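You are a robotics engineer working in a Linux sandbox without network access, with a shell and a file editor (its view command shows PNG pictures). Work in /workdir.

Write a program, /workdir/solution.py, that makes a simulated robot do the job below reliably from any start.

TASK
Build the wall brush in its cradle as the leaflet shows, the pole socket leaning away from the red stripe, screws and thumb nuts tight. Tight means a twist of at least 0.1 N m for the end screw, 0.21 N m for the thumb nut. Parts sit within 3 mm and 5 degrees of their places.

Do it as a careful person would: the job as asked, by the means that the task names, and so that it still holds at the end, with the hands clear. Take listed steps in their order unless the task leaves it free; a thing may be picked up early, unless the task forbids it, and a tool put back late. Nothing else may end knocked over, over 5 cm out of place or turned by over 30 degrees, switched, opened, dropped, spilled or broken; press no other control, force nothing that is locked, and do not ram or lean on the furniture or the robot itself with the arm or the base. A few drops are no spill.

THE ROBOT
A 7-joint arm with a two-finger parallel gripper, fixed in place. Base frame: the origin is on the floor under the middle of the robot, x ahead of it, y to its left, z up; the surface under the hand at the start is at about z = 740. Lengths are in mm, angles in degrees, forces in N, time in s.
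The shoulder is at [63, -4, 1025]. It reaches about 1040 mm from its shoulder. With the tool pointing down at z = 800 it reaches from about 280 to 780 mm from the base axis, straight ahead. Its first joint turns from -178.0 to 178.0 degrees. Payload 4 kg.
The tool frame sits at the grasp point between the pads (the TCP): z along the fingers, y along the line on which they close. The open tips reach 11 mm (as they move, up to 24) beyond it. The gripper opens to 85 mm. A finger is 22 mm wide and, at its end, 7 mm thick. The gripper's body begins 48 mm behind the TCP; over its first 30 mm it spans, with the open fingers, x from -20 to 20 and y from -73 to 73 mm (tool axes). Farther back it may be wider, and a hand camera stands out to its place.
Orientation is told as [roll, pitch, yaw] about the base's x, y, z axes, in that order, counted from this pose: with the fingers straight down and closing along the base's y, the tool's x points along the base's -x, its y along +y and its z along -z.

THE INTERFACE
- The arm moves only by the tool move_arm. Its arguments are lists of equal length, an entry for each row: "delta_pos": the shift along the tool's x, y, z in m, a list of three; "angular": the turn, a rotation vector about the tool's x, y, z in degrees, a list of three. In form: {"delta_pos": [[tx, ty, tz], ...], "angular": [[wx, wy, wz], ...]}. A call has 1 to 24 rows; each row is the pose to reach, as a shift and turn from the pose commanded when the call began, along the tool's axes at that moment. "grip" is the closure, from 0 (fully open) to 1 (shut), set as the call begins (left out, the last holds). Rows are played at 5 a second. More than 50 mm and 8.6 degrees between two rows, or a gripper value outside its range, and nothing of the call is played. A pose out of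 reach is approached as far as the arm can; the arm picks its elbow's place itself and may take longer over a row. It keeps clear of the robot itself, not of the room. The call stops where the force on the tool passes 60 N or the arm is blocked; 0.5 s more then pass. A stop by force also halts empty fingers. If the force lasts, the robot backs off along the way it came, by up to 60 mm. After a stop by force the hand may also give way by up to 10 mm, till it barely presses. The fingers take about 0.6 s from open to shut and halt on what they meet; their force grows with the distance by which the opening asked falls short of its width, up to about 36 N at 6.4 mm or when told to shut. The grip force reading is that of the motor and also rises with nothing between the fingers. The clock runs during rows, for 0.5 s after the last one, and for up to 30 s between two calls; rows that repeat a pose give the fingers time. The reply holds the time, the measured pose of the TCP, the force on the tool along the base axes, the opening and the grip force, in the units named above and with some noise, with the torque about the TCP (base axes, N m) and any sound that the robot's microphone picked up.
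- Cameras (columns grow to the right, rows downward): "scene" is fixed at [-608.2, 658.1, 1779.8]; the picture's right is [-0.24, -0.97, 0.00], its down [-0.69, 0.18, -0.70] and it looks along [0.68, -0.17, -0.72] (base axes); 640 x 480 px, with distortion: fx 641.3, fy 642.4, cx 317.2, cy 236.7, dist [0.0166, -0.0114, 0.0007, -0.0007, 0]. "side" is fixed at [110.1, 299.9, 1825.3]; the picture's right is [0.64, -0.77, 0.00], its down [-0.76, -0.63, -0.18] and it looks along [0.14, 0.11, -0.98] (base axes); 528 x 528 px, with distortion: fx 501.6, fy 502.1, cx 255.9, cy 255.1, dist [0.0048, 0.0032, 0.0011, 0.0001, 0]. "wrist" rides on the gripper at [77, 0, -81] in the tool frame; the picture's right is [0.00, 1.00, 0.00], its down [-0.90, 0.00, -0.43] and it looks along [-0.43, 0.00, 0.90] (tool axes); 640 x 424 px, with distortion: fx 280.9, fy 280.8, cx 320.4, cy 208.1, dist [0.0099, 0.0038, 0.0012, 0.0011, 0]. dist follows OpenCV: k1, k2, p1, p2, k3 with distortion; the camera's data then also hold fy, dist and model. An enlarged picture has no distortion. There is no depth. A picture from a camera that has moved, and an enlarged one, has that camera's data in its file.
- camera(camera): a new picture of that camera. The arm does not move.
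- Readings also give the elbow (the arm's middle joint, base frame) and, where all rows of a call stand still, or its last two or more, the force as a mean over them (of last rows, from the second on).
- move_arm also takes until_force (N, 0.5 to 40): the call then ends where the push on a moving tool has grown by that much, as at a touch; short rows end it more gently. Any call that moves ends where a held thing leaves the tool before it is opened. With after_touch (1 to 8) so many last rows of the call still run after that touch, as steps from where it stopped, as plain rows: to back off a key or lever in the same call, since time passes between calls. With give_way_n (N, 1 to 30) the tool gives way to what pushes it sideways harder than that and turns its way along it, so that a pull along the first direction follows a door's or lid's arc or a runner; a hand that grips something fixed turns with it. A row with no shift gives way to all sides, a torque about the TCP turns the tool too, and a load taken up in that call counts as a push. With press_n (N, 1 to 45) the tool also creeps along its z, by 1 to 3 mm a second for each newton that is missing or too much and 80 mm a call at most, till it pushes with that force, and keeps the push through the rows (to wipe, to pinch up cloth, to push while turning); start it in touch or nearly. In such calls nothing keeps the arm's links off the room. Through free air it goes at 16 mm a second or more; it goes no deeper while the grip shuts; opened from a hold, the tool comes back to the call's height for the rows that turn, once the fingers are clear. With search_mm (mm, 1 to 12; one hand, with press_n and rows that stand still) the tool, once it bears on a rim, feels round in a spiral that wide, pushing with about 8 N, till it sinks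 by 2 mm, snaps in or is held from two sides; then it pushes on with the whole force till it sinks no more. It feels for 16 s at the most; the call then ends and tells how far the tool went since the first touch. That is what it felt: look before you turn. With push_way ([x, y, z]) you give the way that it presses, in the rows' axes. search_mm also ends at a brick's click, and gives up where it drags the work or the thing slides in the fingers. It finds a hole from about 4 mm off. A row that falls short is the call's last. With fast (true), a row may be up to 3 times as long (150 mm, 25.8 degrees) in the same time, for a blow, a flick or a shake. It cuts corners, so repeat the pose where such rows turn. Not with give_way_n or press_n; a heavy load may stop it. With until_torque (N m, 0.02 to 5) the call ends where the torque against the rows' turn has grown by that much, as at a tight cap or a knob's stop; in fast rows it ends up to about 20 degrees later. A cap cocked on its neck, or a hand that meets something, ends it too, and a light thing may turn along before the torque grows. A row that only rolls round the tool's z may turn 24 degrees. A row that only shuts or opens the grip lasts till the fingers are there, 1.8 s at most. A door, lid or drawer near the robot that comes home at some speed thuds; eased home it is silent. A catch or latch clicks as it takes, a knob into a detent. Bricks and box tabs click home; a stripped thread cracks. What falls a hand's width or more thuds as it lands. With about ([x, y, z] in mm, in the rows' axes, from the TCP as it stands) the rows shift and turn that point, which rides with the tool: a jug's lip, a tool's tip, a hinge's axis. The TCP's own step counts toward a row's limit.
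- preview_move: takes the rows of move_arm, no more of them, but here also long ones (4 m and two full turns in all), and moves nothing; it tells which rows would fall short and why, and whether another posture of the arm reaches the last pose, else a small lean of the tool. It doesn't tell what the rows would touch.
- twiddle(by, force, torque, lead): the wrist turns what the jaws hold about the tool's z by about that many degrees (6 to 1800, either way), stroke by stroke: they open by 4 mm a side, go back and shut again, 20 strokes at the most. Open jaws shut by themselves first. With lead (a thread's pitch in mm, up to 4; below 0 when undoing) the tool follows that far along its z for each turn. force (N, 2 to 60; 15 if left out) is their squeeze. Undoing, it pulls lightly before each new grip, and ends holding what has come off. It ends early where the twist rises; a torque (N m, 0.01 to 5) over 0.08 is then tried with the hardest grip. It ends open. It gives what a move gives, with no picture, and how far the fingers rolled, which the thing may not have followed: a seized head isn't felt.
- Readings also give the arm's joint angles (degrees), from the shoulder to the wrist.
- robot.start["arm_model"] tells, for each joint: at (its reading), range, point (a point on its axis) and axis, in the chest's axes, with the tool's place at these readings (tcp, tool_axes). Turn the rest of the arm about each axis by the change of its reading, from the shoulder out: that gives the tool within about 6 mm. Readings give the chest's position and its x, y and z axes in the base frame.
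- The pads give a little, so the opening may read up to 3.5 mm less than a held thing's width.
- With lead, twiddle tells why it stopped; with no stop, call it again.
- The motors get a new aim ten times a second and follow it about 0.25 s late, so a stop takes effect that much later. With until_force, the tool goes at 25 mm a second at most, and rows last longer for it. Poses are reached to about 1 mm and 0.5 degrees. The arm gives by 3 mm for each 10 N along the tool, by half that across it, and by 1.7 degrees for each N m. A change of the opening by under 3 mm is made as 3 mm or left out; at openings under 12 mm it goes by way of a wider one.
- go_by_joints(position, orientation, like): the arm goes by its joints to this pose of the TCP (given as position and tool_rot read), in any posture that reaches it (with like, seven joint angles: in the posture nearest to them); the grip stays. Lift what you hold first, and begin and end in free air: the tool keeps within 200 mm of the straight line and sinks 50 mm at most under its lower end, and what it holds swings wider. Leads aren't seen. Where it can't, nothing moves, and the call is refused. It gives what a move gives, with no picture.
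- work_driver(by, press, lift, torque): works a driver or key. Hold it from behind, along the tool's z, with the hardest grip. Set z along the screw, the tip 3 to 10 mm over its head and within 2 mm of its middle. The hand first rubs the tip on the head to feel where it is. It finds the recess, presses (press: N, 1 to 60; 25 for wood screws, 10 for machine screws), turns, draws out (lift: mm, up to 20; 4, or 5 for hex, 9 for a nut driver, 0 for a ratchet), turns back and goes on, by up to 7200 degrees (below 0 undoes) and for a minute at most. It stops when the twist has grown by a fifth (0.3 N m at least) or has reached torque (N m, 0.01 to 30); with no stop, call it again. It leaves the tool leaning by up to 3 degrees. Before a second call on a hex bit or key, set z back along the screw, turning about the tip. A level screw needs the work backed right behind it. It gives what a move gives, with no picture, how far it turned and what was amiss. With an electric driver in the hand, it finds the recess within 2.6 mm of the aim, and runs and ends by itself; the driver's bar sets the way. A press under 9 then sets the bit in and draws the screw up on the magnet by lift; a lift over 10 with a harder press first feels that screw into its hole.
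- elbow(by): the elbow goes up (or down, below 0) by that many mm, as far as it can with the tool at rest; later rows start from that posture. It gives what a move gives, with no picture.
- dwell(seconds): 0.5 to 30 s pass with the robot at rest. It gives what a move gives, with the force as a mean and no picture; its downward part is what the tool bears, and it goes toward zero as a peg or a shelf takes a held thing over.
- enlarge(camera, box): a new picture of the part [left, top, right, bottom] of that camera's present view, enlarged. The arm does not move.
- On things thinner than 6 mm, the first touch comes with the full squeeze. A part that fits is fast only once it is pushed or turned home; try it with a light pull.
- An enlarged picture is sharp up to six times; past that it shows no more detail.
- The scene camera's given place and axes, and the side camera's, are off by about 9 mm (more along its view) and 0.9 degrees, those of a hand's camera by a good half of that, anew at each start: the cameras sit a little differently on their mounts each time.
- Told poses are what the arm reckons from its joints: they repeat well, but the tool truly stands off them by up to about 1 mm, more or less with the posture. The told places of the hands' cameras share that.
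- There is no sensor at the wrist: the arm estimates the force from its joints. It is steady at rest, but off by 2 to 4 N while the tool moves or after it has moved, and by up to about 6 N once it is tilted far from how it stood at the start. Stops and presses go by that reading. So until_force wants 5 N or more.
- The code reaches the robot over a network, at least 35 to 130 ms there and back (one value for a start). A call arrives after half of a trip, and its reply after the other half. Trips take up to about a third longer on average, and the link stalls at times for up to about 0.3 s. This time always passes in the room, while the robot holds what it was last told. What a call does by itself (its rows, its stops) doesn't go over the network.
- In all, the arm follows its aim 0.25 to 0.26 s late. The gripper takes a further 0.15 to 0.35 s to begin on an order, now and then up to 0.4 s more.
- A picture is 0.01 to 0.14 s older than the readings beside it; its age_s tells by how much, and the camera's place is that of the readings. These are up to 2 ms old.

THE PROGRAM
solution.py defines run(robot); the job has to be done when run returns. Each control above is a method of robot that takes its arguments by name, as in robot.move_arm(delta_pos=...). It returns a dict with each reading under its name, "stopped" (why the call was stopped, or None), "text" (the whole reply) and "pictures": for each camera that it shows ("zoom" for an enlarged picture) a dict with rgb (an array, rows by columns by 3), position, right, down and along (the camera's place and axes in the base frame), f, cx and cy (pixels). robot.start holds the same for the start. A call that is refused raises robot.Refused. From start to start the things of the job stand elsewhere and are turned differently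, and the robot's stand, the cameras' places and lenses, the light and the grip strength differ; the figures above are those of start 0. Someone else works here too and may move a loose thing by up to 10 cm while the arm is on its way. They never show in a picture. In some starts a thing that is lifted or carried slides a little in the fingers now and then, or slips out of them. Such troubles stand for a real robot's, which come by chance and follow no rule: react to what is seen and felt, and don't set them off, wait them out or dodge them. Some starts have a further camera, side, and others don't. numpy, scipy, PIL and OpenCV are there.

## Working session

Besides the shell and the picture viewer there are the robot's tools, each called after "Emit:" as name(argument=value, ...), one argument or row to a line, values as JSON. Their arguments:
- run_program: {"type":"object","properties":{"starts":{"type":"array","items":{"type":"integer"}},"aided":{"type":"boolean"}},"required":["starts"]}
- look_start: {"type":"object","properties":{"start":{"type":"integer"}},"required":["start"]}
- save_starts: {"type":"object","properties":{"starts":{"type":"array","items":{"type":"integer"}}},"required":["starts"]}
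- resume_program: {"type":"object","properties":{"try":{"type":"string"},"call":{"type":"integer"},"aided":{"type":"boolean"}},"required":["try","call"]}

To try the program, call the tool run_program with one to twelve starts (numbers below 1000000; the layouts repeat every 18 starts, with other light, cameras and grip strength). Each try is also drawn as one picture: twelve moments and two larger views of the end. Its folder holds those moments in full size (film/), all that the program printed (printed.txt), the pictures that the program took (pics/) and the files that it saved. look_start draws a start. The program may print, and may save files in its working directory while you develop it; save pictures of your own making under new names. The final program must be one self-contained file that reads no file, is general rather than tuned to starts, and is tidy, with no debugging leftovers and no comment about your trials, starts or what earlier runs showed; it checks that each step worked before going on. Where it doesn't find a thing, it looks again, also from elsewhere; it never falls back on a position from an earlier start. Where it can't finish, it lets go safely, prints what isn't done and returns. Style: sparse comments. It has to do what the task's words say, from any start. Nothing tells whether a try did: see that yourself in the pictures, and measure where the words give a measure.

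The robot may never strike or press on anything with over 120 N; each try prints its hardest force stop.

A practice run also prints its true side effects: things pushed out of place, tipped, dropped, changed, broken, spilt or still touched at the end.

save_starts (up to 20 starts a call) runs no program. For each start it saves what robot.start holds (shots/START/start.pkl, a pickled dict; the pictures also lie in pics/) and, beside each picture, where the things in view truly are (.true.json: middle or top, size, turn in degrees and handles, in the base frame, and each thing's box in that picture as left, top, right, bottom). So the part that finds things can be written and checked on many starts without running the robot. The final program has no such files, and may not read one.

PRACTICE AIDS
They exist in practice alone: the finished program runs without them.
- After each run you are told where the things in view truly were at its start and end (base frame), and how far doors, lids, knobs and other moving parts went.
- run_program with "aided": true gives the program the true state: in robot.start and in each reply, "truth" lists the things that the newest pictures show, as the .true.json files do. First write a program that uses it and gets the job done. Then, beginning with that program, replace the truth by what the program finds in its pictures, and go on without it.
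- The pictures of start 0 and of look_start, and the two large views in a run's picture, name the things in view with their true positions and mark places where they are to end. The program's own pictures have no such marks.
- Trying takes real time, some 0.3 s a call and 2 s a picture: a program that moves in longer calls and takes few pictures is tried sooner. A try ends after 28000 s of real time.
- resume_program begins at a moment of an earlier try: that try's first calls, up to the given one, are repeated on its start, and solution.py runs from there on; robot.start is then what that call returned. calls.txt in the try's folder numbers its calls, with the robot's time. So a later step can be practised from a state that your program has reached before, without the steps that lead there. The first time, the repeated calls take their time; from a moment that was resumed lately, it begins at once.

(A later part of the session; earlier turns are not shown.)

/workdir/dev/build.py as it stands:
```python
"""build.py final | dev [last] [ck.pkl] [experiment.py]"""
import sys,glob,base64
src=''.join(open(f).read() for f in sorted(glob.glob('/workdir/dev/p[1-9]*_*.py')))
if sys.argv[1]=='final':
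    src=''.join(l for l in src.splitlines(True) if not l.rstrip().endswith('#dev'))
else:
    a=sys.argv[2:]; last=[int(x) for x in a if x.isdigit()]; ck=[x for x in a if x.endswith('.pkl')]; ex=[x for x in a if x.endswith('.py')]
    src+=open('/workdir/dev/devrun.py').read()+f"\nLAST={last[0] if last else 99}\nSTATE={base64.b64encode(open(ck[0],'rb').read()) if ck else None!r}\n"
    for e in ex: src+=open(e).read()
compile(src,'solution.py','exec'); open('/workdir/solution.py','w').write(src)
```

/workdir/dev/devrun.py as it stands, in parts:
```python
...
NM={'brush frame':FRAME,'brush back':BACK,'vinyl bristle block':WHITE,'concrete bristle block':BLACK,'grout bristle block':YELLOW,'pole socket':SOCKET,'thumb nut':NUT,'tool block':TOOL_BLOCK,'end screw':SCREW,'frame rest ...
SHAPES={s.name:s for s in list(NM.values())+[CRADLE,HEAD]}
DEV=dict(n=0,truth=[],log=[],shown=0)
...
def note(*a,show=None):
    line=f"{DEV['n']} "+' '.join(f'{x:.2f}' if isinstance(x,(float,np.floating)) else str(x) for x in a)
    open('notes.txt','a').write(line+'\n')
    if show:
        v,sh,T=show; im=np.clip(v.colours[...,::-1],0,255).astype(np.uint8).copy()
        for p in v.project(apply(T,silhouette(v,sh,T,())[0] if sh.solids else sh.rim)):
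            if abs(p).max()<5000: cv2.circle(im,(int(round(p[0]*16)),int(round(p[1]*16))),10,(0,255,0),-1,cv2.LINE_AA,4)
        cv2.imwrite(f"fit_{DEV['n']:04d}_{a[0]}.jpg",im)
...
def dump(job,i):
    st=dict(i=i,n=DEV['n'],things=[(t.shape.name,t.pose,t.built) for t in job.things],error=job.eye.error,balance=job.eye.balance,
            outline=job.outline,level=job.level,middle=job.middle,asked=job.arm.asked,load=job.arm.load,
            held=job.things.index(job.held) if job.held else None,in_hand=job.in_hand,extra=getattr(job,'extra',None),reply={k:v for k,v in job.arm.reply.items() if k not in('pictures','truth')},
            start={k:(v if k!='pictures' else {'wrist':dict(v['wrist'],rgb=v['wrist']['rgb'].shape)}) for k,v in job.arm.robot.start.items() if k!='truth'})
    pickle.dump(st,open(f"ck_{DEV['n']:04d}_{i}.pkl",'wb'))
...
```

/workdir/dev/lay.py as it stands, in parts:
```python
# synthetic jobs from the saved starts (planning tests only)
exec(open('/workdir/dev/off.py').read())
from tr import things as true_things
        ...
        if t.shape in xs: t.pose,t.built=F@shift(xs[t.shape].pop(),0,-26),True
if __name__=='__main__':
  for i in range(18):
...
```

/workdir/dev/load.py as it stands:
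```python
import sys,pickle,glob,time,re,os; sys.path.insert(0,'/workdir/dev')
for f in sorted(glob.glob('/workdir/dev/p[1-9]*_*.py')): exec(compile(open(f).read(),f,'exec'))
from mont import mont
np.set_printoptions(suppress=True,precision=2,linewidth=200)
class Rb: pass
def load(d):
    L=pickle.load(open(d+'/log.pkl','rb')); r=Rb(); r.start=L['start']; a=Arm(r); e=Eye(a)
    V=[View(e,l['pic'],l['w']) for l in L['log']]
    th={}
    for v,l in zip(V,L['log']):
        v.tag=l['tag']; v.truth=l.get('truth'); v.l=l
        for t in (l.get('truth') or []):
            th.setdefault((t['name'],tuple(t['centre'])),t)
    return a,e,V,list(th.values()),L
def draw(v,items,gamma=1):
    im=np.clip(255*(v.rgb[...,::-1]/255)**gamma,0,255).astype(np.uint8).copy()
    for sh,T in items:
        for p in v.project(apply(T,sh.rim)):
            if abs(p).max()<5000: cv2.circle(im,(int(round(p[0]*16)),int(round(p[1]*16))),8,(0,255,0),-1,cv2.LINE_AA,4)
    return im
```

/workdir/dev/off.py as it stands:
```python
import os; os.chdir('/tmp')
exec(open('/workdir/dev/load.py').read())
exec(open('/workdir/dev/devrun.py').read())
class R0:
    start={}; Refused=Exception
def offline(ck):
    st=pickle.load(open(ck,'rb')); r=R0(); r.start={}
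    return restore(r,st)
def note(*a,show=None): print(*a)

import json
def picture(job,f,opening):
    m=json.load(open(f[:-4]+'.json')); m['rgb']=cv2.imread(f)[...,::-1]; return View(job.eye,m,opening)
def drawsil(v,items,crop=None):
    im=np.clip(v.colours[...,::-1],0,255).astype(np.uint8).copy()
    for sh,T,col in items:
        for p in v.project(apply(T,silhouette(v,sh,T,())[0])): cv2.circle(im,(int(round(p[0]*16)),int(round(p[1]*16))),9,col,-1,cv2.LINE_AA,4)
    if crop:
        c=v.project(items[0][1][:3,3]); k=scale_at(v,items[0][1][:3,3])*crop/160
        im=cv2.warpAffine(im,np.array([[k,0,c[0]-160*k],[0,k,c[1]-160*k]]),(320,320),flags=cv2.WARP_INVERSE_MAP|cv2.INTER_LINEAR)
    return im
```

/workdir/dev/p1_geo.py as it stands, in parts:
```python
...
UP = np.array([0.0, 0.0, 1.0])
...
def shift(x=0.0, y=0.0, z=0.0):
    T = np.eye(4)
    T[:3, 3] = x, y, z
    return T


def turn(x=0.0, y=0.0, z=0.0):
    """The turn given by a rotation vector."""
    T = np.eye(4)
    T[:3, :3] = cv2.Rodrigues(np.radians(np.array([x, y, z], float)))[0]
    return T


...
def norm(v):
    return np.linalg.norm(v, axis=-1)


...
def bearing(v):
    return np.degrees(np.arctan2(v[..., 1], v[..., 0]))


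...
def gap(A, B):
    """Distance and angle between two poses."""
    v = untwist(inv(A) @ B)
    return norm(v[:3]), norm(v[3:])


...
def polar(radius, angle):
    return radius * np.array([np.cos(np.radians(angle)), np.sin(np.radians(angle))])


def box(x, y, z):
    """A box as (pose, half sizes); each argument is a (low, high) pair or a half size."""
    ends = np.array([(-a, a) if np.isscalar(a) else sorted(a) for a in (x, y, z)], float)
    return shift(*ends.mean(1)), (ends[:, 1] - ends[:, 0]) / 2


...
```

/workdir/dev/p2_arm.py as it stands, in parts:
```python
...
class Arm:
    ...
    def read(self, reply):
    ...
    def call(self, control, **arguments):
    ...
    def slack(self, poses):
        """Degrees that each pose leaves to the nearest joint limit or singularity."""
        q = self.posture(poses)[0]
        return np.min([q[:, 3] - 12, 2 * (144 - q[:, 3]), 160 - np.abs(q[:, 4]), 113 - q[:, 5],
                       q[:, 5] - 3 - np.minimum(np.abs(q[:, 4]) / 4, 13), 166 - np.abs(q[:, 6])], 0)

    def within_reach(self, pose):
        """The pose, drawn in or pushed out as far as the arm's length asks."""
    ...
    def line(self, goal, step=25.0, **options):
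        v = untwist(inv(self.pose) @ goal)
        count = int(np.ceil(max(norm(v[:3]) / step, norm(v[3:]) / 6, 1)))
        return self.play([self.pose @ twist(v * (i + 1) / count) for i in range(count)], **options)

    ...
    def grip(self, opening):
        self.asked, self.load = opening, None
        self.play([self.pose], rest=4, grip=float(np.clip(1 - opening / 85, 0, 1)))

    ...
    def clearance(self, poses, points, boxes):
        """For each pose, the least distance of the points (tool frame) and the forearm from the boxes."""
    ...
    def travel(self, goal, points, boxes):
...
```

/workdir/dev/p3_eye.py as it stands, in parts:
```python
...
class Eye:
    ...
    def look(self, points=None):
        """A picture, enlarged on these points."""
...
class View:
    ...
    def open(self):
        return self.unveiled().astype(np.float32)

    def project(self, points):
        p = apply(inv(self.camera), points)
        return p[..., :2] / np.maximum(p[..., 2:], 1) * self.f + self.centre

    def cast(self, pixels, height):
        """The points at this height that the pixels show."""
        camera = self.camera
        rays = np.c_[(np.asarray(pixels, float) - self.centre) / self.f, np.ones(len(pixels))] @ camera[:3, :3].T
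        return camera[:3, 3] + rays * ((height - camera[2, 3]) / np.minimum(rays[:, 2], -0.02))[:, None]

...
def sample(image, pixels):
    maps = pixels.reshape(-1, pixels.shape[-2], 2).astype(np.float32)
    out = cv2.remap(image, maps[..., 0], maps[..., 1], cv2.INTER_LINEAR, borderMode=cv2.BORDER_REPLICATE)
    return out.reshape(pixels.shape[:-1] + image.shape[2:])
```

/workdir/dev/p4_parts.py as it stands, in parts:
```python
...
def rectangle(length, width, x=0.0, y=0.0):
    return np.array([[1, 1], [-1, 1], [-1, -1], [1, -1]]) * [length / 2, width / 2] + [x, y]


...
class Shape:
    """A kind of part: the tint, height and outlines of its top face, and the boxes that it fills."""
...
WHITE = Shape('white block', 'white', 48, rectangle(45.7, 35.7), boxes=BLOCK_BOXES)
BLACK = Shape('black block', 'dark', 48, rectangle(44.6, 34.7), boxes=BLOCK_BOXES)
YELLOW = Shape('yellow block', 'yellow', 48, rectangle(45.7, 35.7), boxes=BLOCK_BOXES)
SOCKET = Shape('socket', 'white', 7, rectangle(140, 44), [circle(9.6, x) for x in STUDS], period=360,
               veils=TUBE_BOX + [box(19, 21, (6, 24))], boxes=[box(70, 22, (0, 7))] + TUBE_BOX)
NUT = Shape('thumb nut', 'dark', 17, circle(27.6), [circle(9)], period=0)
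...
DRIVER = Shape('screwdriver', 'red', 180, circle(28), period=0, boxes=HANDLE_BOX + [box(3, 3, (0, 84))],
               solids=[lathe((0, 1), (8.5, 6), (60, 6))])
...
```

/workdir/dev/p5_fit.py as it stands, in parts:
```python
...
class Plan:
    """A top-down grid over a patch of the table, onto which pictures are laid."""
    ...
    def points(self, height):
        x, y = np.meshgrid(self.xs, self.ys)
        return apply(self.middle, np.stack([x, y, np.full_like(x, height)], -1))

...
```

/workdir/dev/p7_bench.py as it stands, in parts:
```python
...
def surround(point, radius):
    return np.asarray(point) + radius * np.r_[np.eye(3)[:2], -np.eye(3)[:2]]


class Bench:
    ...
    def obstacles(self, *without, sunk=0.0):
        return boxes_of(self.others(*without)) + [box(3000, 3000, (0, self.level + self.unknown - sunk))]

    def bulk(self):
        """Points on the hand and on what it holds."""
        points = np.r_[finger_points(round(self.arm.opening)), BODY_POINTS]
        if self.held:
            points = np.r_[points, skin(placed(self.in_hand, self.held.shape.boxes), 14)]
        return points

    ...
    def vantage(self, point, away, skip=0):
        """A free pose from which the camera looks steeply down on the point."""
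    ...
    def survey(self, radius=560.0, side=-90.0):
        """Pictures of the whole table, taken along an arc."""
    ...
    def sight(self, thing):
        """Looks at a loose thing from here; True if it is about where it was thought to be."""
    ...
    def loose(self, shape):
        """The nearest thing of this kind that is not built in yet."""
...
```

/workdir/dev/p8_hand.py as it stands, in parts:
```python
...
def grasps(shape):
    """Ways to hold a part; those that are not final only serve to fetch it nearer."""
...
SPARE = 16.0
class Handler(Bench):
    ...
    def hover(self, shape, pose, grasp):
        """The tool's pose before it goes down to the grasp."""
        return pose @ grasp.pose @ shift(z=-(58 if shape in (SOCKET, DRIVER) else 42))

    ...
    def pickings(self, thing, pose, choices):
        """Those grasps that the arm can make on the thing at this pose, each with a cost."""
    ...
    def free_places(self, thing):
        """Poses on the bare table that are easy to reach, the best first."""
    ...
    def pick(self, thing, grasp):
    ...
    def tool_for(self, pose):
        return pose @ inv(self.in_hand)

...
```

```bash
cd /workdir; grep -l "slipped\|left the tool" runs/*/notes.txt runs/*/printed.txt 2>/dev/null; for t in 020_start25 010_start0; do echo $t; grep -n -B4 -A6 "left the tool" runs/$t/notes.txt | cut -c1-200; n=$(grep -m1 "left the tool" runs/$t/moves.txt | cut -d' ' -f1); awk -v n=$n '$1>=n-5 && $1<=n+1' runs/$t/moves.txt | cut -c1-200; done; grep -h "sound" runs/0[12]*/notes.txt | cut -c1-120 | sort | uniq -c | sort -rn | head
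```

```text
runs/009_start4/notes.txt
runs/010_start0/notes.txt
runs/020_start25/notes.txt
runs/009_start4/printed.txt
runs/010_start0/printed.txt
runs/020_start25/printed.txt
020_start25
92-253 plan screw (16, array([ 15. ,  -0. ,  27.1,  31.3,  -0. , 177.3]))
93-259 sight screw 0.88 [-1.3  0.5  0.   0.   0.   0.5] [true [ 1.1  1.5 -1.3] y117 t82]
94-265 pick screw 10.80 33.60 [1.2 0.7 1.1] [ 0.2  0.   0.4  0.1 -0.1 -0.4]
95-267 outline screw 0.82 [-0.1  1.1  0.1  0.   0.2  4.1] [true [ 1.2  1.8 -1.2] y117 t81]
96:268 stopped stopped in row 6: the held thing left the tool; the commanded pose is now the measured one
97-268 TROUBLE the screw at -136 it slipped from the fingers
98-271 search screw [0.4]
99-271 plan screw (29, array([ 12.4,  -0. ,  26.1,  12.6,  -0. , 179.6]))
100-274 sight screw 0.81 [0.2 0.7 0.  0.  0.  0. ] [true [ 1.3  1.1 -1.3] y89 t82]
101-277 pick screw 10.80 34.20 [0.5 1.3 0.1] [-0.2 -0.2 -0.1  0.2 -0.  -0.2]
102-279 outline screw 0.74 [-0.7  1.3 -0.1  0.   0.5  2.1] [true [ 1.5  1.1 -0.9] y88 t82]
263 move_arm 3 [0.1 0.3 0. ] [-0.1 -0.  -0.1] -> [298.6, 512.1, 767.4] [-0.2, -20.0, -179.6] F[0.6, 0.5, 0.1] M[0.24, -0.03, 0.07] w27.3 q[58.1, 59.0, 4.6, 66.6, -22.1, 67.9, -44.1] 
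264 move_arm 3 [0.2 0.3 0.1] [-0.1 -0.  -0.1] -> [298.9, 511.6, 766.7] [-0.2, -20.1, -179.1] F[1.3, 0.8, 0.9] M[-0.11, 0.22, 0.08] w27.3 q[58.0, 59.2, 4.5, 66.3, -21.8, 68.1, -43.8] 
265 move_arm 5 [0. 0. 0.] [0. 0. 0.] -> [298.9, 511.6, 766.7] [-0.2, -20.1, -179.1] F[1.2, 0.7, 1.1] M[-0.08, 0.19, 0.12] w10.8 q[58.0, 59.2, 4.5, 66.3, -21.8, 68.1, -43.8] 
266 move_arm 4 [ -4.8  -0.  -13.1] [0. 0. 0.] -> [298.8, 511.5, 781.1] [-0.2, -20.1, -179.1] F[0.4, 0.3, -0.9] M[0.05, 0.02, -0.2] w10.8 q[58.1, 57.9, 4.6, 66.2, -21.6, 69.4, -44.3] 
268 move_arm 14 [  4.5  53.2 -96.6] [-12.5  52.   28.1] -> [304.8, 504.1, 870.5] [4.3, -12.7, 176.5] F[0.5, 2.0, -1.2] M[-0.27, 0.14, 0.09] w0.0 q[63.1, 49.8, 9.0, 63.8, -16.1, 77.6, -54.6] stopped in
269 move_arm 5 [0. 0. 0.] [0. 0. 0.] -> [304.5, 504.2, 870.1] [4.3, -12.8, 176.5] F[0.8, 1.2, -1.4] M[-0.18, 0.21, 0.09] w39.9 q[63.1, 49.8, 9.0, 63.9, -16.1, 77.5, -54.6] 
010_start0
27-75 sight white block 1.00 [-0.2  0.  -0.  -0.  -0.   0. ] [true [-0.5  0.3  0. ] y0 t0]
28-78 sight white block 0.78 [ 0.2  0.3 -0.   0.  -0.  -0.1] [true [-0.4  0.   0. ] y0 t0]
29-79 pick white block 36.00 35.40 [-0.5  0.6 -0.2] [ 0.5  0.2 -0.   0.2 -0.  -0.1]
30-81 hold white block 0.96 [ 1.6 -0.6  0.2 -0.1  0.  -0.6] 0.94 [ 2.1 -1.   0.5 -0.6 -0.4 -0.5] [true [-1.7 -0.9 -0.5] y1 t1]
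31:82 stopped stopped in row 14: the held thing left the tool; the commanded pose is now the measured one
32-82 TROUBLE the white block at -96 it slipped from the fingers
33-85 search white block [0.63, 0.29, 0.11, 0.09]
34-85 plan white block (0, array([ 0. ,  0. , 62.4,  0. ,  0. ,  0. ]))
35-88 sight white block 0.24 [-4.8 -0.4 -0.  -0.  -0.  -5.3] [true [-4.9  8.8 -8. ] y-84 t81]
36-90 search white block [0.64, 0.29, 0.1, 0.09]
37-90 plan white block (0, array([ 0. ,  0. , 62.4,  0. ,  0. ,  0. ]))
77 move_arm 10 [ 0.   0.1 34.6] [ 0.4  0.2 -0.2] -> [185.0, 787.6, 804.4] [-0.3, 16.0, -118.2] F[-1.2, -0.4, 1.6] M[0.03, -0.15, 0.09] w52.5 q[84.0, 74.0, 5.7, 23.0, 0.0, 68.0, -21.3] 
79 move_arm 5 [0. 0. 0.] [0. 0. 0.] -> [184.9, 787.5, 804.7] [-0.2, 16.0, -118.3] F[-0.5, 0.6, -0.2] M[-0.05, -0.11, 0.08] w36.0 q[84.0, 74.0, 5.7, 23.0, 0.1, 68.1, -21.4] 
80 move_arm 4 [  3.9  -0.  -13.5] [0. 0. 0.] -> [184.8, 787.5, 819.0] [-0.2, 16.1, -118.3] F[1.5, -0.8, -2.0] M[0.26, 0.18, -0.09] w36.0 q[84.0, 73.4, 5.7, 21.7, 0.1, 69.9, -21.3] 
82 move_arm 14 [-85.2 103.3 -88.9] [-14.4  -5.9  59.9] -> [225.7, 644.5, 880.0] [0.6, 9.7, -179.7] F[-0.3, 1.0, 0.4] M[-0.04, 0.02, -0.06] w24.9 q[86.3, 56.9, 18.4, 47.1, -6.1, 75.6, -74.6] stopped in
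83 move_arm 5 [0. 0. 0.] [0. 0. 0.] -> [225.8, 644.5, 880.2] [0.6, 9.6, -179.6] F[-0.2, 1.1, 0.3] M[-0.04, 0.03, -0.06] w40.5 q[86.3, 56.9, 18.4, 47.0, -6.1, 75.7, -74.5] 
```

```bash
cd /workdir; for s in 19 20 21 23 24 25 26 27; do echo == $s $(grep -m1 " pick " runs/020_start$s/notes.txt | cut -d' ' -f5); grep -E " hold | outline screw " runs/020_start$s/notes.txt | awk '{print}' | python3 -c "
import sys,re,numpy as np
for l in sys.stdin:
    v=re.findall(r'\[([-\d. ]+)\]',l)
    a=[np.array(x.split(),float) for x in v[:2] if len(x.split())==6]
    if np.abs(a[0][:3]).max()>1.6 or np.abs(a[0][3:]).max()>2 or np.abs(a[-1][:3]).max()>3.5: print(l.strip()[:190])
"; done
```

```text
== 19 41.50
136 hold black block 0.87 [ 2.   1.2  0.2 -0.4  0.6  0.1] 0.90 [ 1.5  0.3 -0.1 -1.5  1.   0.6] [true [ 2.  -0.2 -0.7] y-0 t0]
218 outline screw 0.66 [ 0.   0.9 -0.   0.  -0.2  2.3] [true [ 1.3  2.1 -1. ] y115 t85]
223 outline screw 0.75 [-0.5 -0.2 -0.1 -0.   0.9  2.2] [true [1.4 1.6 0.1] y154 t3]
351 hold thumb nut 0.98 [-0.6  1.7  0.2 -0.3 -0.1  0. ] 0.95 [-0.2  1.7  0.4 -0.9 -1.  -0. ] [true [-0.1 -1.4 -0.1] y-0 t2]
385 hold thumb nut 0.74 [ 3.4 -1.7  1.9 -0.5 -1.   0. ] 0.98 [ 0.1 -0.1  6.  -0.1 -0.1 -0. ] [true [ 2.7 -0.2  3.5] y0 t1]
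413 hold thumb nut 0.95 [-0.2  2.2 -0.  -0.1  0.1  0. ] 0.95 [-0.2  2.3  0.1 -0.1  0.4 -0. ] [true [ 1.4 -0.7  0.4] y-0 t1]
431 hold thumb nut 0.45 [-2.  -4.3  1.4 -0.6  0.4 -0. ] 0.95 [ 0.2  0.2  7.1 -0.3 -0.2 -0.3] [true [ 4.7 -0.2  5.5] y0 t1]
446 hold thumb nut 1.00 [-0.   2.4  0.  -0.2  0.  -0. ] 1.00 [ 0.1  2.5  0.2 -0.4 -0.2 -0. ] [true [ 1.4 -0.8 -0.2] y-0 t1]
459 hold thumb nut 0.64 [-1.9 -3.5  1.9 -0.9  0.5 -0. ] 0.91 [-0.4 -0.7  5.7 -0.7  0.4 -0.1] [true [ 3.4 -0.6  3.9] y0 t1]
483 hold thumb nut 0.98 [-0.4  1.7  0.2 -0.2  0.1 -0. ] 0.98 [-0.4  1.8  0.4 -0.3  0.1  0. ] [true [ 1.3 -0.3  0.5] y-0 t0]
496 hold thumb nut 0.43 [-1.6 -3.6  1.6 -0.9  0.3  0. ] 0.98 [ 0.2  0.3  6.6 -0.2  0.2  0.2] [true [3.4 0.1 4.5] y0 t1]
== 20 38.40
209 outline screw 0.73 [-2.9  1.5  0.2 -0.  -0.9 -0.4] [true [-1.2  0.2 -0.9] y115 t81]
312 hold socket 0.98 [-3.3  4.9  0.7  0.8  0.1 -5.5] 1.00 [-3.2  5.2  0.8  1.7  0.3 -5.9] [true [ 0.3  1.7 -0.9] y-1 t2]
332 hold thumb nut 0.95 [-1.7 -1.3  0.7 -0.2  0.1  0. ] 0.98 [-1.  -0.3  2.   0.   0.1  0. ] [true [ 1.3 -1.1  0.2] y-0 t0]
368 hold thumb nut 0.69 [-1.9 -2.7  1.7 -0.8  0.6  0. ] 0.93 [0.1 0.4 5.9 0.1 0.2 0.7] [true [ 3.9 -0.6  3.5] y0 t1]
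396 hold thumb nut 0.40 [-2.2 -4.   1.1 -0.3  0.4 -0. ] 0.93 [ 0.3  0.3  6.7 -0.1  0.4  1.3] [true [5.2 0.7 4.5] y-0 t0]
433 hold thumb nut 0.45 [-2.2 -4.4  1.1 -0.5  0.3  0. ] 0.43 [  1.1   0.4  11.3 -18.5  10.1  -3.6] [true [5.6 1.  4.9] y-0 t1]
440 hold thumb nut 0.43 [ 0.   0.3  0.7 -0.6  0.4  0. ] 0.93 [ 2.4  3.9  6.3 -2.   0.5  0. ] [true [4.5 0.6 4.6] y-0 t1]
471 hold thumb nut 0.41 [-3.6 -2.3  1.1 -0.1  0.6 -0. ] 0.88 [ 1.1  0.   7.2 -0.9 -0.3 -0.5] [true [ 5.  -0.2  4.6] y0 t1]
== 21 21.50
106 hold black block 0.78 [-1.6  1.   0.4 -0.4 -0.5 -0.3] 0.84 [-3.6  1.4  1.9  0.2  0.6  0.6] [true [ 1.1  0.7 -0.1] y1 t0]
162 hold black block 0.78 [-0.1 -0.2  0.1 -0.2  0.  -0.3] 0.49 [ -3.9  -6.    3.2 -11.5   1.8 -11.3] [true [-1.4 -1.4 -0.4] y-0 t1]
== 23 25.60
114 hold black block 0.73 [ 0.2  0.1 -0.2  0.2 -0.1  0.7] 0.74 [ 10.3   5.7   5.4   6.2 -12.6   3.5] [true [-0.6 -0.7  0.5] y-0 t1]
== 24 21.00
42 hold frame 1.00 [-2.1  0.6  0.5  0.1 -0.   0.1] 0.99 [-2.1  0.6  0.6  0.7  0.   0.1] [true [ 0.5  0.7 -0.7] y-0 t0]
408 hold thumb nut 0.64 [ 2.3  1.4  1.7  0.5 -0.9 -0. ] 0.95 [-1.1 -0.6  5.9 -0.6  0.2 -0.1] [true [2.8 0.9 3.1] y-0 t0]
446 hold thumb nut 0.40 [-5.3 -0.9  1.4  0.   0.6 -0. ] 1.00 [-0.3  0.1  7.3 -0.  -0.6  0. ] [true [4.  0.8 5.4] y0 t1]
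486 hold thumb nut 0.52 [-2.6 -3.8  1.5 -0.7  0.5 -0. ] 0.98 [ 0.   0.2  6.7  0.3 -0.2 -0. ] [true [3.5 1.  4.5] y-0 t0]
523 hold thumb nut 0.48 [-2.4 -3.2  1.4 -0.6  0.6 -0. ] 0.95 [ 0.   0.3  6.5 -0.1 -0.1 -0.1] [true [3.8 0.8 4. ] y-0 t1]
== 25 33.10
46 hold frame 0.93 [-0.1  1.8 -0.3 -0.  -0.   0. ] 0.94 [-0.2  1.8 -0.4  0.   0.   0. ] [true [-1.8 -0.7 -1.2] y0 t14]
89 hold black block 0.91 [ 2.   1.6  0.2 -0.2  0.3  0.7] 0.90 [ 2.1  1.   0.4 -1.   0.4  1. ] [true [ 1.9 -0.6 -0.2] y-0 t1]
95 hold black block 0.79 [ 2.  -0.  -0.6  0.  -0.3 -0.7] 0.82 [ 0.8  0.9 -1.6  1.3  0.2 -1.7] [true [-2.1 -0.3 -2. ] y-0 t1]
121 hold yellow block 0.88 [ 0.9  1.9 -0.5 -0.3 -0.1 -0.8] 0.83 [ 0.4  1.6 -0.9 -0.7  0.2 -0.8] [true [1.9 2.2 1.2] y0 t2]
151 hold yellow block 0.87 [-0.2 -1.8 -0.2  0.2 -0.1 -0.8] 0.93 [ 0.1 -1.9 -0.4  0.2 -0.4 -0.8] [true [ 0.2  2.8 -0.1] y1 t1]
175 hold black block 0.91 [ 1.8  1.6  0.2 -0.2  0.4  0.4] 0.91 [ 1.9  1.3  0.3 -0.6  0.5  0.6] [true [1.7 0.7 0.5] y-0 t0]
199 hold white block 0.74 [ 0.1 -1.8 -0.  -0.3 -0.2 -0.1] 0.74 [ 0.5 -2.5 -0.4 -1.3 -0.4 -0.5] [true [ 0.  -0.8 -0. ] y0 t1]
225 hold back 0.94 [ 0.  -1.7 -0.2  0.  -0.1  0.1] 0.94 [ 0.  -1.6 -0.1  0.6 -0.2  0.1] [true [-0.9  0.3  0.1] y-0 t0]
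267 outline screw 0.82 [-0.1  1.1  0.1  0.   0.2  4.1] [true [ 1.2  1.8 -1.2] y117 t81]
279 outline screw 0.74 [-0.7  1.3 -0.1  0.   0.5  2.1] [true [ 1.5  1.1 -0.9] y88 t82]
306 outline screw 0.83 [ 0.7  1.9 -0.1 -0.   0.9 -0.8] [true [ 0.9  1.9 -1.6] y122 t81]
== 26 29.80
166 hold black block 0.69 [ 0.1  1.4  0.  -0.1 -0.   0.2] 0.75 [ 6.6  0.4 -4.6 -0.3 -3.8  0.2] [true [-1.6 -2.4 -1.2] y0 t1]
253 outline screw 0.79 [-1.9 -0.5  0.4 -0.   0.6 -4.5] [true [ 1.6 -1.1 -1.6] y121 t81]
352 hold socket 1.00 [4.3 3.6 1.3 0.5 0.5 7.5] 1.00 [4.1 4.  1.5 1.2 0.3 7.9] [true [ 1.1 -1.2 -1. ] y-0 t2]
== 27 19.30
99 hold black block 0.82 [-2.5 -1.   0.7  0.2  0.3 -0.5] 0.86 [-1.9 -0.7  1.2  0.6  0.  -0.7] [true [-0.9  1.3 -0.9] y0 t1]
104 hold black block 0.64 [ 0.1  0.2  0.2 -0.1  0.3  0.4] 0.52 [ 4.8  5.3  3.2  9.1 -2.7 -5.3] [true [-1.3  0.3 -0.5] y0 t0]
122 hold yellow block 0.86 [ 1.4 -2.1  0.1 -0.1  0.   0.2] 0.83 [ 1.3 -3.2 -0.6 -1.2  0.1  0.1] [true [-2.   1.  -0.3] y-0 t0]
164 hold black block 0.96 [ 1.2 -2.6  0.6 -0.1  0.1 -0.2] 0.96 [ 1.3 -2.   1.2  0.3  0.2 -0.3] [true [-0.3  1.3 -0.8] y-0 t0]
254 outline screw 0.68 [-2.1 -0.7  0.2 -0.   0.2 -3.1] [true [-2.2 -0.8 -0.3] y105 t85]
```

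```bash
cd /workdir; cat > dev/e6.py <<'E'
LOG=[]
def keep(job,tag,pts):
    v=job.eye.look(pts); LOG.append(dict(tag=tag,pic=job.arm.reply['pictures']['zoom'],w=job.arm.opening,truth=job.arm.reply.get('truth')))
    pickle.dump(LOG,open('log.pkl','wb')); return v
def drop(job,thing,height,tilt):
    arm=job.arm
    picks=job.pickings(thing,thing.pose,grasps(thing.shape))
    g=min(picks,key=lambda p:p[0]+10*(not p[1].final))[1]
    arm.grip(g.width+SPARE); job.travel(job.hover(thing.shape,thing.pose,g)); job.sight(thing); job.pick(thing,g)
    for places in job.free_places(thing):
        opts=[shift(z=height)@p@turn(*tilt) for p in places]
        opts=[o for o in opts if arm.slack(job.tool_for(o))[0]>8 and arm.clearance(job.tool_for(o),job.bulk(),job.obstacles())[0]>10]
        if opts: break
    o=min(opts,key=lambda o:gap(job.tool_for(o),arm.pose)[1])
    job.travel(job.tool_for(o))
    if thing.shape is DRIVER:
        sc=arm.robot.start['pictures']['scene'] if 'scene' in arm.robot.start['pictures'] else None
    job.held=None; arm.grip(min(arm.opening+30,85)); arm.call('dwell',seconds=1)
    thing.pose=shift(*o[:2,3],740); thing.shape=Shape(thing.shape.name,'x',10,rectangle(90,90),boxes=[box(45,45,(0,50))])
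    job.unknown=0
    arm.line(arm.within_reach(shift(z=60)@arm.pose)); job.travel(job.vantage(thing.place,300))
    keep(job,'far '+thing.shape.name,surround(thing.place,190))
    c=[t for t in DEV['truth'] if NM.get(t['name']) and NM[t['name']].name==thing.shape.name]
    t=min(c,key=lambda t:norm(np.array(t['centre'])-thing.place)); note('landed',o[:3,3],t)
    thing.pose=shift(*t['centre'][:2],740)
    big=thing.shape.name=='screwdriver'
    job.travel(job.vantage(thing.place+UP*10,230 if big else 190))
    keep(job,'near '+thing.shape.name,surround(thing.place+UP*10,110 if big else 85 if 'sock' in thing.shape.name else 45))
    if big:
        for d in (-1,1):
            for a in (0,90):
                keep(job,'end',surround(thing.place+d*np.r_[polar(85,t['yaw']+a),0],22))
        thing.shape.boxes=[box(100,100,(0,35))]
def experiment(job):
    for shape,h,tilt in [(DRIVER,12,(0,22,0)),(WHITE,70,(25,0,0)),(BLACK,70,(0,30,0)),(YELLOW,70,(-25,0,0)),(BLACK,70,(10,5,0)),(NUT,80,(35,0,0)),(NUT,80,(8,0,0)),(SOCKET,80,(-25,0,0))]:
        try: drop(job,job.loose(shape),h,tilt)
        except Exception as e:
            note('exc',traceback.format_exc()[-300:])
            if job.held: job.held=None; job.arm.grip(85)
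            job.arm.line(job.arm.within_reach(shift(z=80)@job.arm.pose))
    job.unknown=100
    for v in job.survey():
        LOG.append(dict(tag='survey',pic=dict(rgb=v.rgb.astype(np.uint8),f=v.f,cx=v.centre[0],cy=v.centre[1],position=(v.tool@job.eye.told_mount)[:3,3],right=(v.tool@job.eye.told_mount)[:3,0],down=(v.tool@job.eye.told_mount)[:3,1],along=(v.tool@job.eye.told_mount)[:3,2]),w=v.opening,truth=DEV['truth']))
    pickle.dump(LOG,open('log.pkl','wb'))
    for t in job.things:
        if t.shape.tint=='x': t.shape=SHAPES[t.shape.name]
    dump(job,1)
E
python3 dev/build.py dev runs/020_start19/ck_0037_1.pkl dev/e6.py
```

```text
(no output)
```

Emit:
resume_program(
  try="020_start19",
  call=37,
  aided=true,
)

```text
start 19: the program ran to its end; ended at 334 s after 185 calls; force stops 0; side effects: none; picture: runs/022_start19/film.png
truly, at the start (base frame, mm): brush frame middle [284.0, 291.0, 758.0], turned -50.0 degrees; vinyl bristle block middle [32.0, 610.0, 764.0], turned 39.0 degrees; concrete bristle block middle [124.0, 563.0, 764.0], turned 98.0 degrees; grout bristle block middle [190.0, 618.0, 764.0], turned -47.0 degrees; concrete bristle block middle [291.0, 627.0, 764.0], turned -8.0 degrees; vinyl bristle block middle [180.0, 494.0, 764.0], turned 112.0 degrees; brush back middle [476.0, 505.0, 758.0], turned -50.0 degrees; pole socket middle [693.0, 365.0, 788.0], turned -84.0 degrees; end screw middle [310.0, 396.0, 744.0], turned 17.0 degrees; thumb nut middle [489.0, 127.0, 749.0], turned 70.0 degrees; end screw middle [393.0, 315.0, 744.0], turned -27.0 degrees; thumb nut middle [612.0, 267.0, 749.0], turned -104.0 degrees; cross screwdriver middle [591.0, 46.0, 841.0], turned 26.0 degrees; screw block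 middle [552.0, 198.0, 749.0], turned -45.0 degrees; tool block middle [592.0, 47.0, 775.0], turned 26.0 degrees; frame rest middle [284.0, 291.0, 746.0], turned -50.0 degrees
truly, at the end (base frame, mm): brush frame middle [284.0, 291.0, 758.0], turned -50.0 degrees; vinyl bristle block middle [32.0, 610.0, 764.0], turned 39.0 degrees; concrete bristle block middle [119.0, 497.0, 761.0], turned 74.0 degrees; grout bristle block middle [138.0, 671.0, 756.0], turned -99.0 degrees; concrete bristle block middle [287.0, 661.0, 764.0], turned -21.0 degrees; vinyl bristle block middle [239.0, 546.0, 764.0], turned 120.0 degrees; brush back middle [476.0, 505.0, 758.0], turned -50.0 degrees; pole socket middle [642.0, 419.0, 763.0], turned -157.0 degrees; end screw middle [310.0, 396.0, 744.0], turned 17.0 degrees; thumb nut middle [554.0, 138.0, 748.0], turned -148.0 degrees; end screw middle [393.0, 315.0, 744.0], turned -27.0 degrees; thumb nut middle [592.0, 229.0, 754.0], turned -14.0 degrees
```

```bash
cd /workdir; grep -E "landed|exc|sound" runs/022_start19/notes.txt | cut -c1-300; python3 - <<'E'
import pickle,cv2,numpy as np
L=pickle.load(open('/workdir/runs/022_start19/log.pkl','rb'))
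print([l['tag'] for l in L])
ims=[]
for l in L:
    if l['tag'].startswith('near') or l['tag']=='end':
        im=np.clip(np.array(l['pic']['rgb'])[...,::-1]*1.5,0,255).astype(np.uint8); im=cv2.resize(im,(480,318)); cv2.putText(im,l['tag'],(5,15),0,.5,(0,255,255)); ims.append(im)
while len(ims)%4: ims.append(ims[0]*0)
cv2.imwrite('/tmp/m.png',np.vstack([np.hstack(ims[i:i+4]) for i in range(0,len(ims),4)]))
E
```

```text
54 landed [611.  -40.6 752. ] {'name': 'cross screwdriver', 'centre': [696.0, 28.0, 752.0], 'size': [32.0, 28.0, 190.0], 'yaw': -1.0, 'tilt': 88, 'foot_top_z': [734.0, 769.0]}
77 landed [229.6 539.6 810. ] {'name': 'vinyl bristle block', 'centre': [239.0, 546.0, 764.0], 'size': [46.0, 36.0, 48.0], 'yaw': 120.0, 'tilt': 0, 'foot_top_z': [740.0, 788.0]}
96 landed [272.1 666.8 810. ] {'name': 'concrete bristle block', 'centre': [287.0, 661.0, 764.0], 'size': [46.0, 36.0, 48.0], 'yaw': -21.0, 'tilt': 0, 'foot_top_z': [740.0, 788.0]}
115 landed [159.  666.9 810. ] {'name': 'grout bristle block', 'centre': [138.0, 671.0, 756.0], 'size': [46.0, 36.0, 48.0], 'yaw': -99.0, 'tilt': 81, 'foot_top_z': [734.0, 777.0]}
132 landed [116.5 539.7 810. ] {'name': 'concrete bristle block', 'centre': [119.0, 497.0, 761.0], 'size': [46.0, 36.0, 48.0], 'yaw': 74.0, 'tilt': 81, 'foot_top_z': [734.0, 787.0]}
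162 landed [597.1 256.4 820. ] {'name': 'thumb nut', 'centre': [592.0, 229.0, 754.0], 'size': [28.0, 28.0, 17.0], 'yaw': -14.0, 'tilt': 90, 'foot_top_z': [735.0, 773.0]}
182 landed [512.1 115.1 820. ] {'name': 'thumb nut', 'centre': [554.0, 138.0, 748.0], 'size': [28.0, 28.0, 17.0], 'yaw': -148.0, 'tilt': 180, 'foot_top_z': [740.0, 757.0]}
202 landed [667.9 355.4 820. ] {'name': 'pole socket', 'centre': [642.0, 419.0, 763.0], 'size': [140.0, 74.0, 96.0], 'yaw': -157.0, 'tilt': 110, 'foot_top_z': [709.0, 818.0]}
['far screwdriver', 'near screwdriver', 'end', 'end', 'end', 'end', 'far white block', 'near white block', 'far black block', 'near black block', 'far yellow block', 'near yellow block', 'far black block', 'near black block', 'far thumb nut', 'near thumb nut', 'far thumb nut', 'near thumb nut', 'far socket', 'near socket', 'survey', 'survey', 'survey', 'survey', 'survey', 'survey', 'survey']
```

View /tmp/m.png

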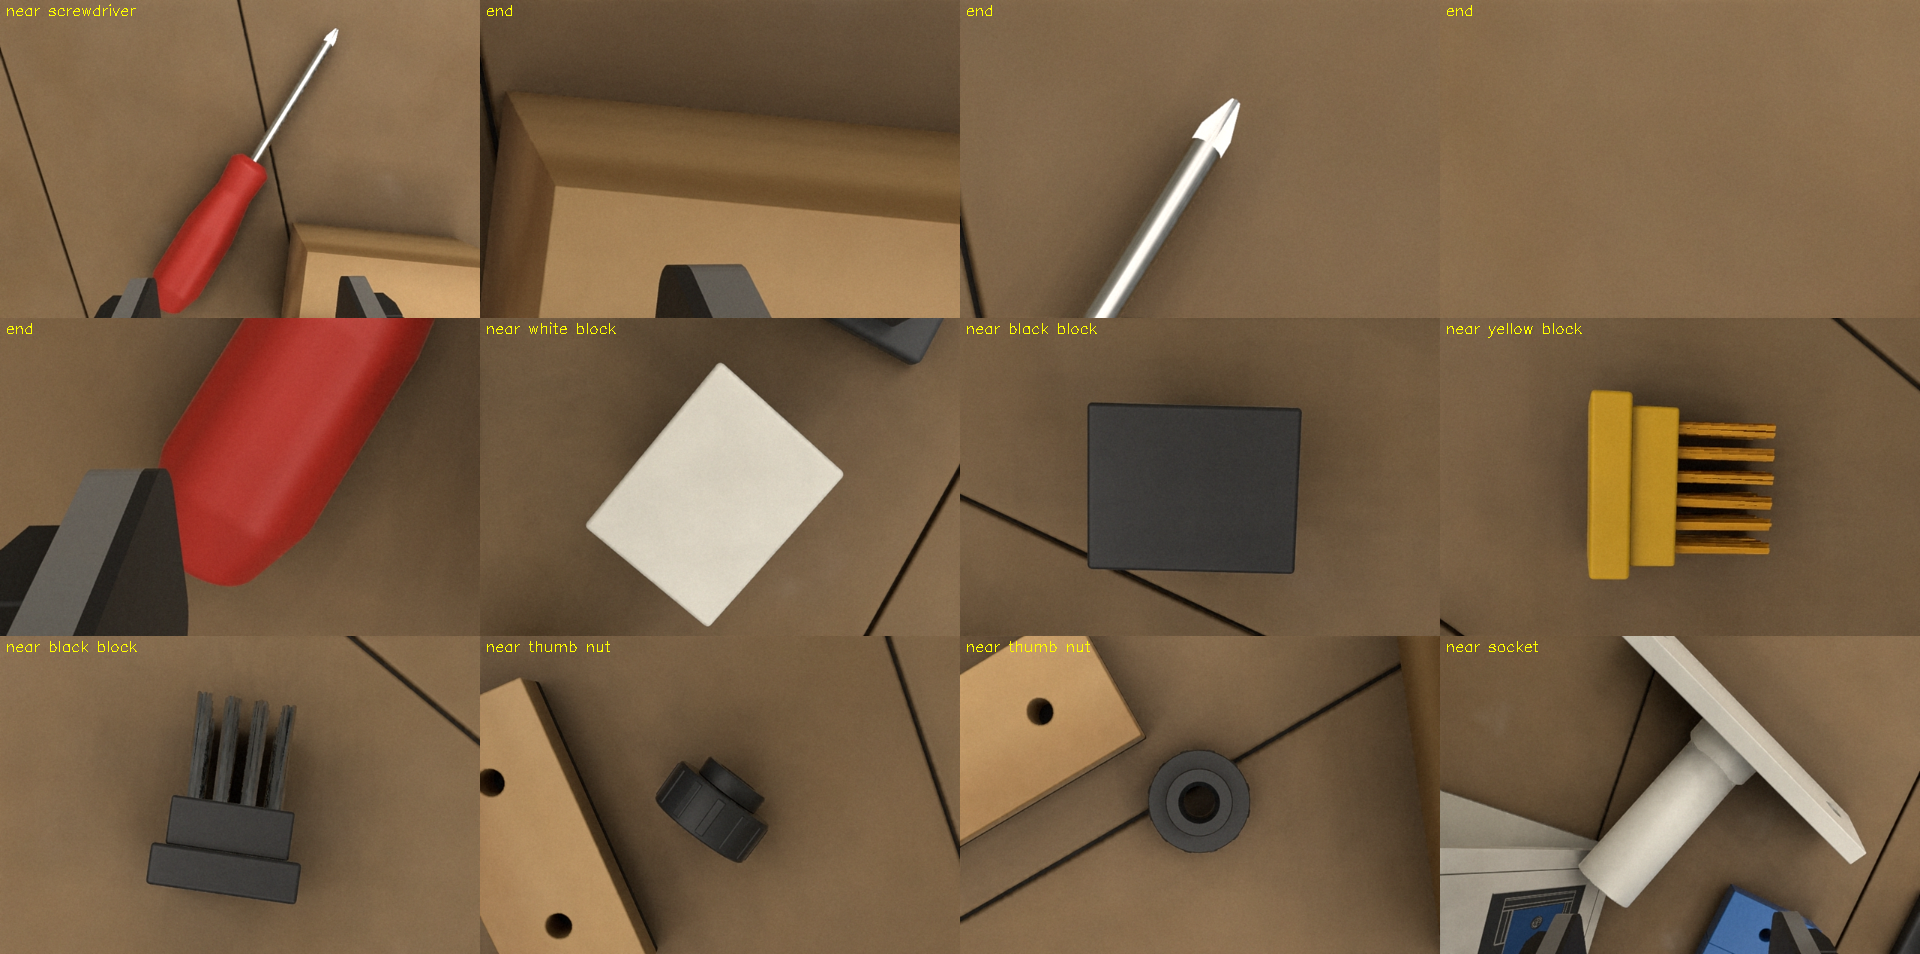

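```bash
cd /workdir; cat > /tmp/a.py <<'E'
exec(open('/workdir/dev/off.py').read())
job=offline('/workdir/runs/020_start19/ck_0037_1.pkl')
L=pickle.load(open('/workdir/runs/022_start19/log.pkl','rb'))
V=[View(job.eye,l['pic'],l['w']) for l in L]
def ortho(v,T,hx,hy,cell):
    P=Plan(T,(hx,hy),cell); im=sample(v.colours,v.project(P.points(0)))
    im=np.clip(im[...,::-1],0,255).astype(np.uint8).copy()
    return im
if __name__=='__main__':
    v=V[1]
    tip=V[3].cast([[1238-960,100]*np.array([640/480,424/318])],749)[0]
    end=V[5].cast([[222,580-318]*np.array([640/480,424/318])],754)[0]
    print(tip,end,norm(tip-end))
    T=shift(*tip)@turn(z=bearing(end-tip))@turn(y=-1.6)
    a=ortho(V[1],T@shift(95),100,22,0.125)
    for x in range(0,191,10): cv2.line(a,(int((x+5)*8),0),(int((x+5)*8),a.shape[0]),(0,255,0),1); cv2.putText(a,str(x),(int((x+5)*8)+2,12),0,.4,(0,255,255))
    for y in range(-20,21,5): cv2.line(a,(0,int((y+22)*8)),(a.shape[1],int((y+22)*8)),(0,200,0),1)
    b=ortho(V[3],T@shift(15),20,6,0.025)
    for x in range(0,35,1): cv2.line(b,(int((x+5)*40),0),(int((x+5)*40),b.shape[0]),(0,255,0),1); cv2.putText(b,str(x),(int((x+5)*40)+2,12),0,.4,(0,255,255))
    for y in range(-5,6): cv2.line(b,(0,int((y+6)*40)),(b.shape[1],int((y+6)*40)),(0,200,0),1)
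    w=min(a.shape[1],b.shape[1]); cv2.imwrite('/tmp/m.png',np.vstack([a[:,:w],b[:,:w]]))
E
python3 /tmp/a.py
```

```text
[693.8 -68.  749. ] [688.8 124.7 754. ] 192.8295532187767
```

View /tmp/m.png

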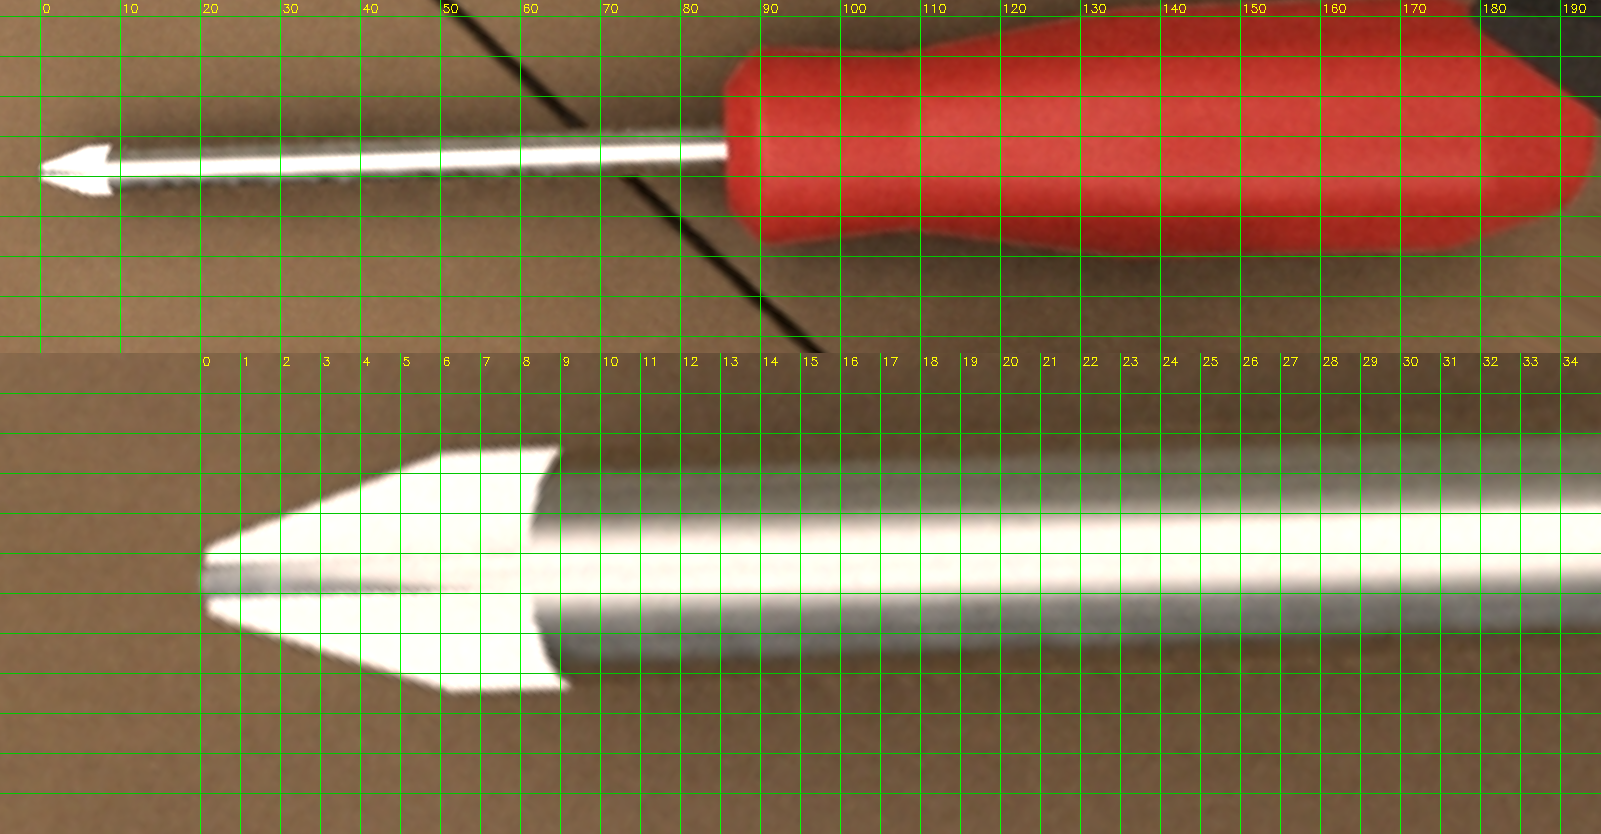

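```bash
cd /workdir
cat > /tmp/a2.py <<'E'
exec(open('/tmp/a.py').read().split("if __name__")[0])
out=[]
def grid(im,cell,hx,hy,step):
    for x in np.arange(-hx,hx+1,step): cv2.line(im,(int((x+hx)/cell),0),(int((x+hx)/cell),im.shape[0]),(0,255,0) if x%10==0 else (0,140,0),1); cv2.putText(im,str(int(x)),(int((x+hx)/cell)+2,12),0,.35,(0,255,255))
    for y in np.arange(-hy,hy+1,step): cv2.line(im,(0,int((y+hy)/cell)),(im.shape[1],int((y+hy)/cell)),(0,255,0) if y%10==0 else (0,140,0),1); cv2.putText(im,str(int(y)),(0,int((y+hy)/cell)-2),0,.35,(0,255,255))
    return im
a=grid(np.clip(ortho(V[15],shift(592,229,754)@turn(z=-14),20,20,0.08)*1.6,0,255).astype(np.uint8),0.08,20,20,5)
b=grid(np.clip(ortho(V[17],shift(554,138,757),20,20,0.08)*1.6,0,255).astype(np.uint8),0.08,20,20,5)
c=grid(ortho(V[19],shift(642,419,760)@turn(z=-157),80,80,0.32),0.32,80,80,10)
cv2.imwrite('/tmp/m.png',np.hstack([a,b,c]))
E
python3 /tmp/a2.py
```

```text
(no output)
```

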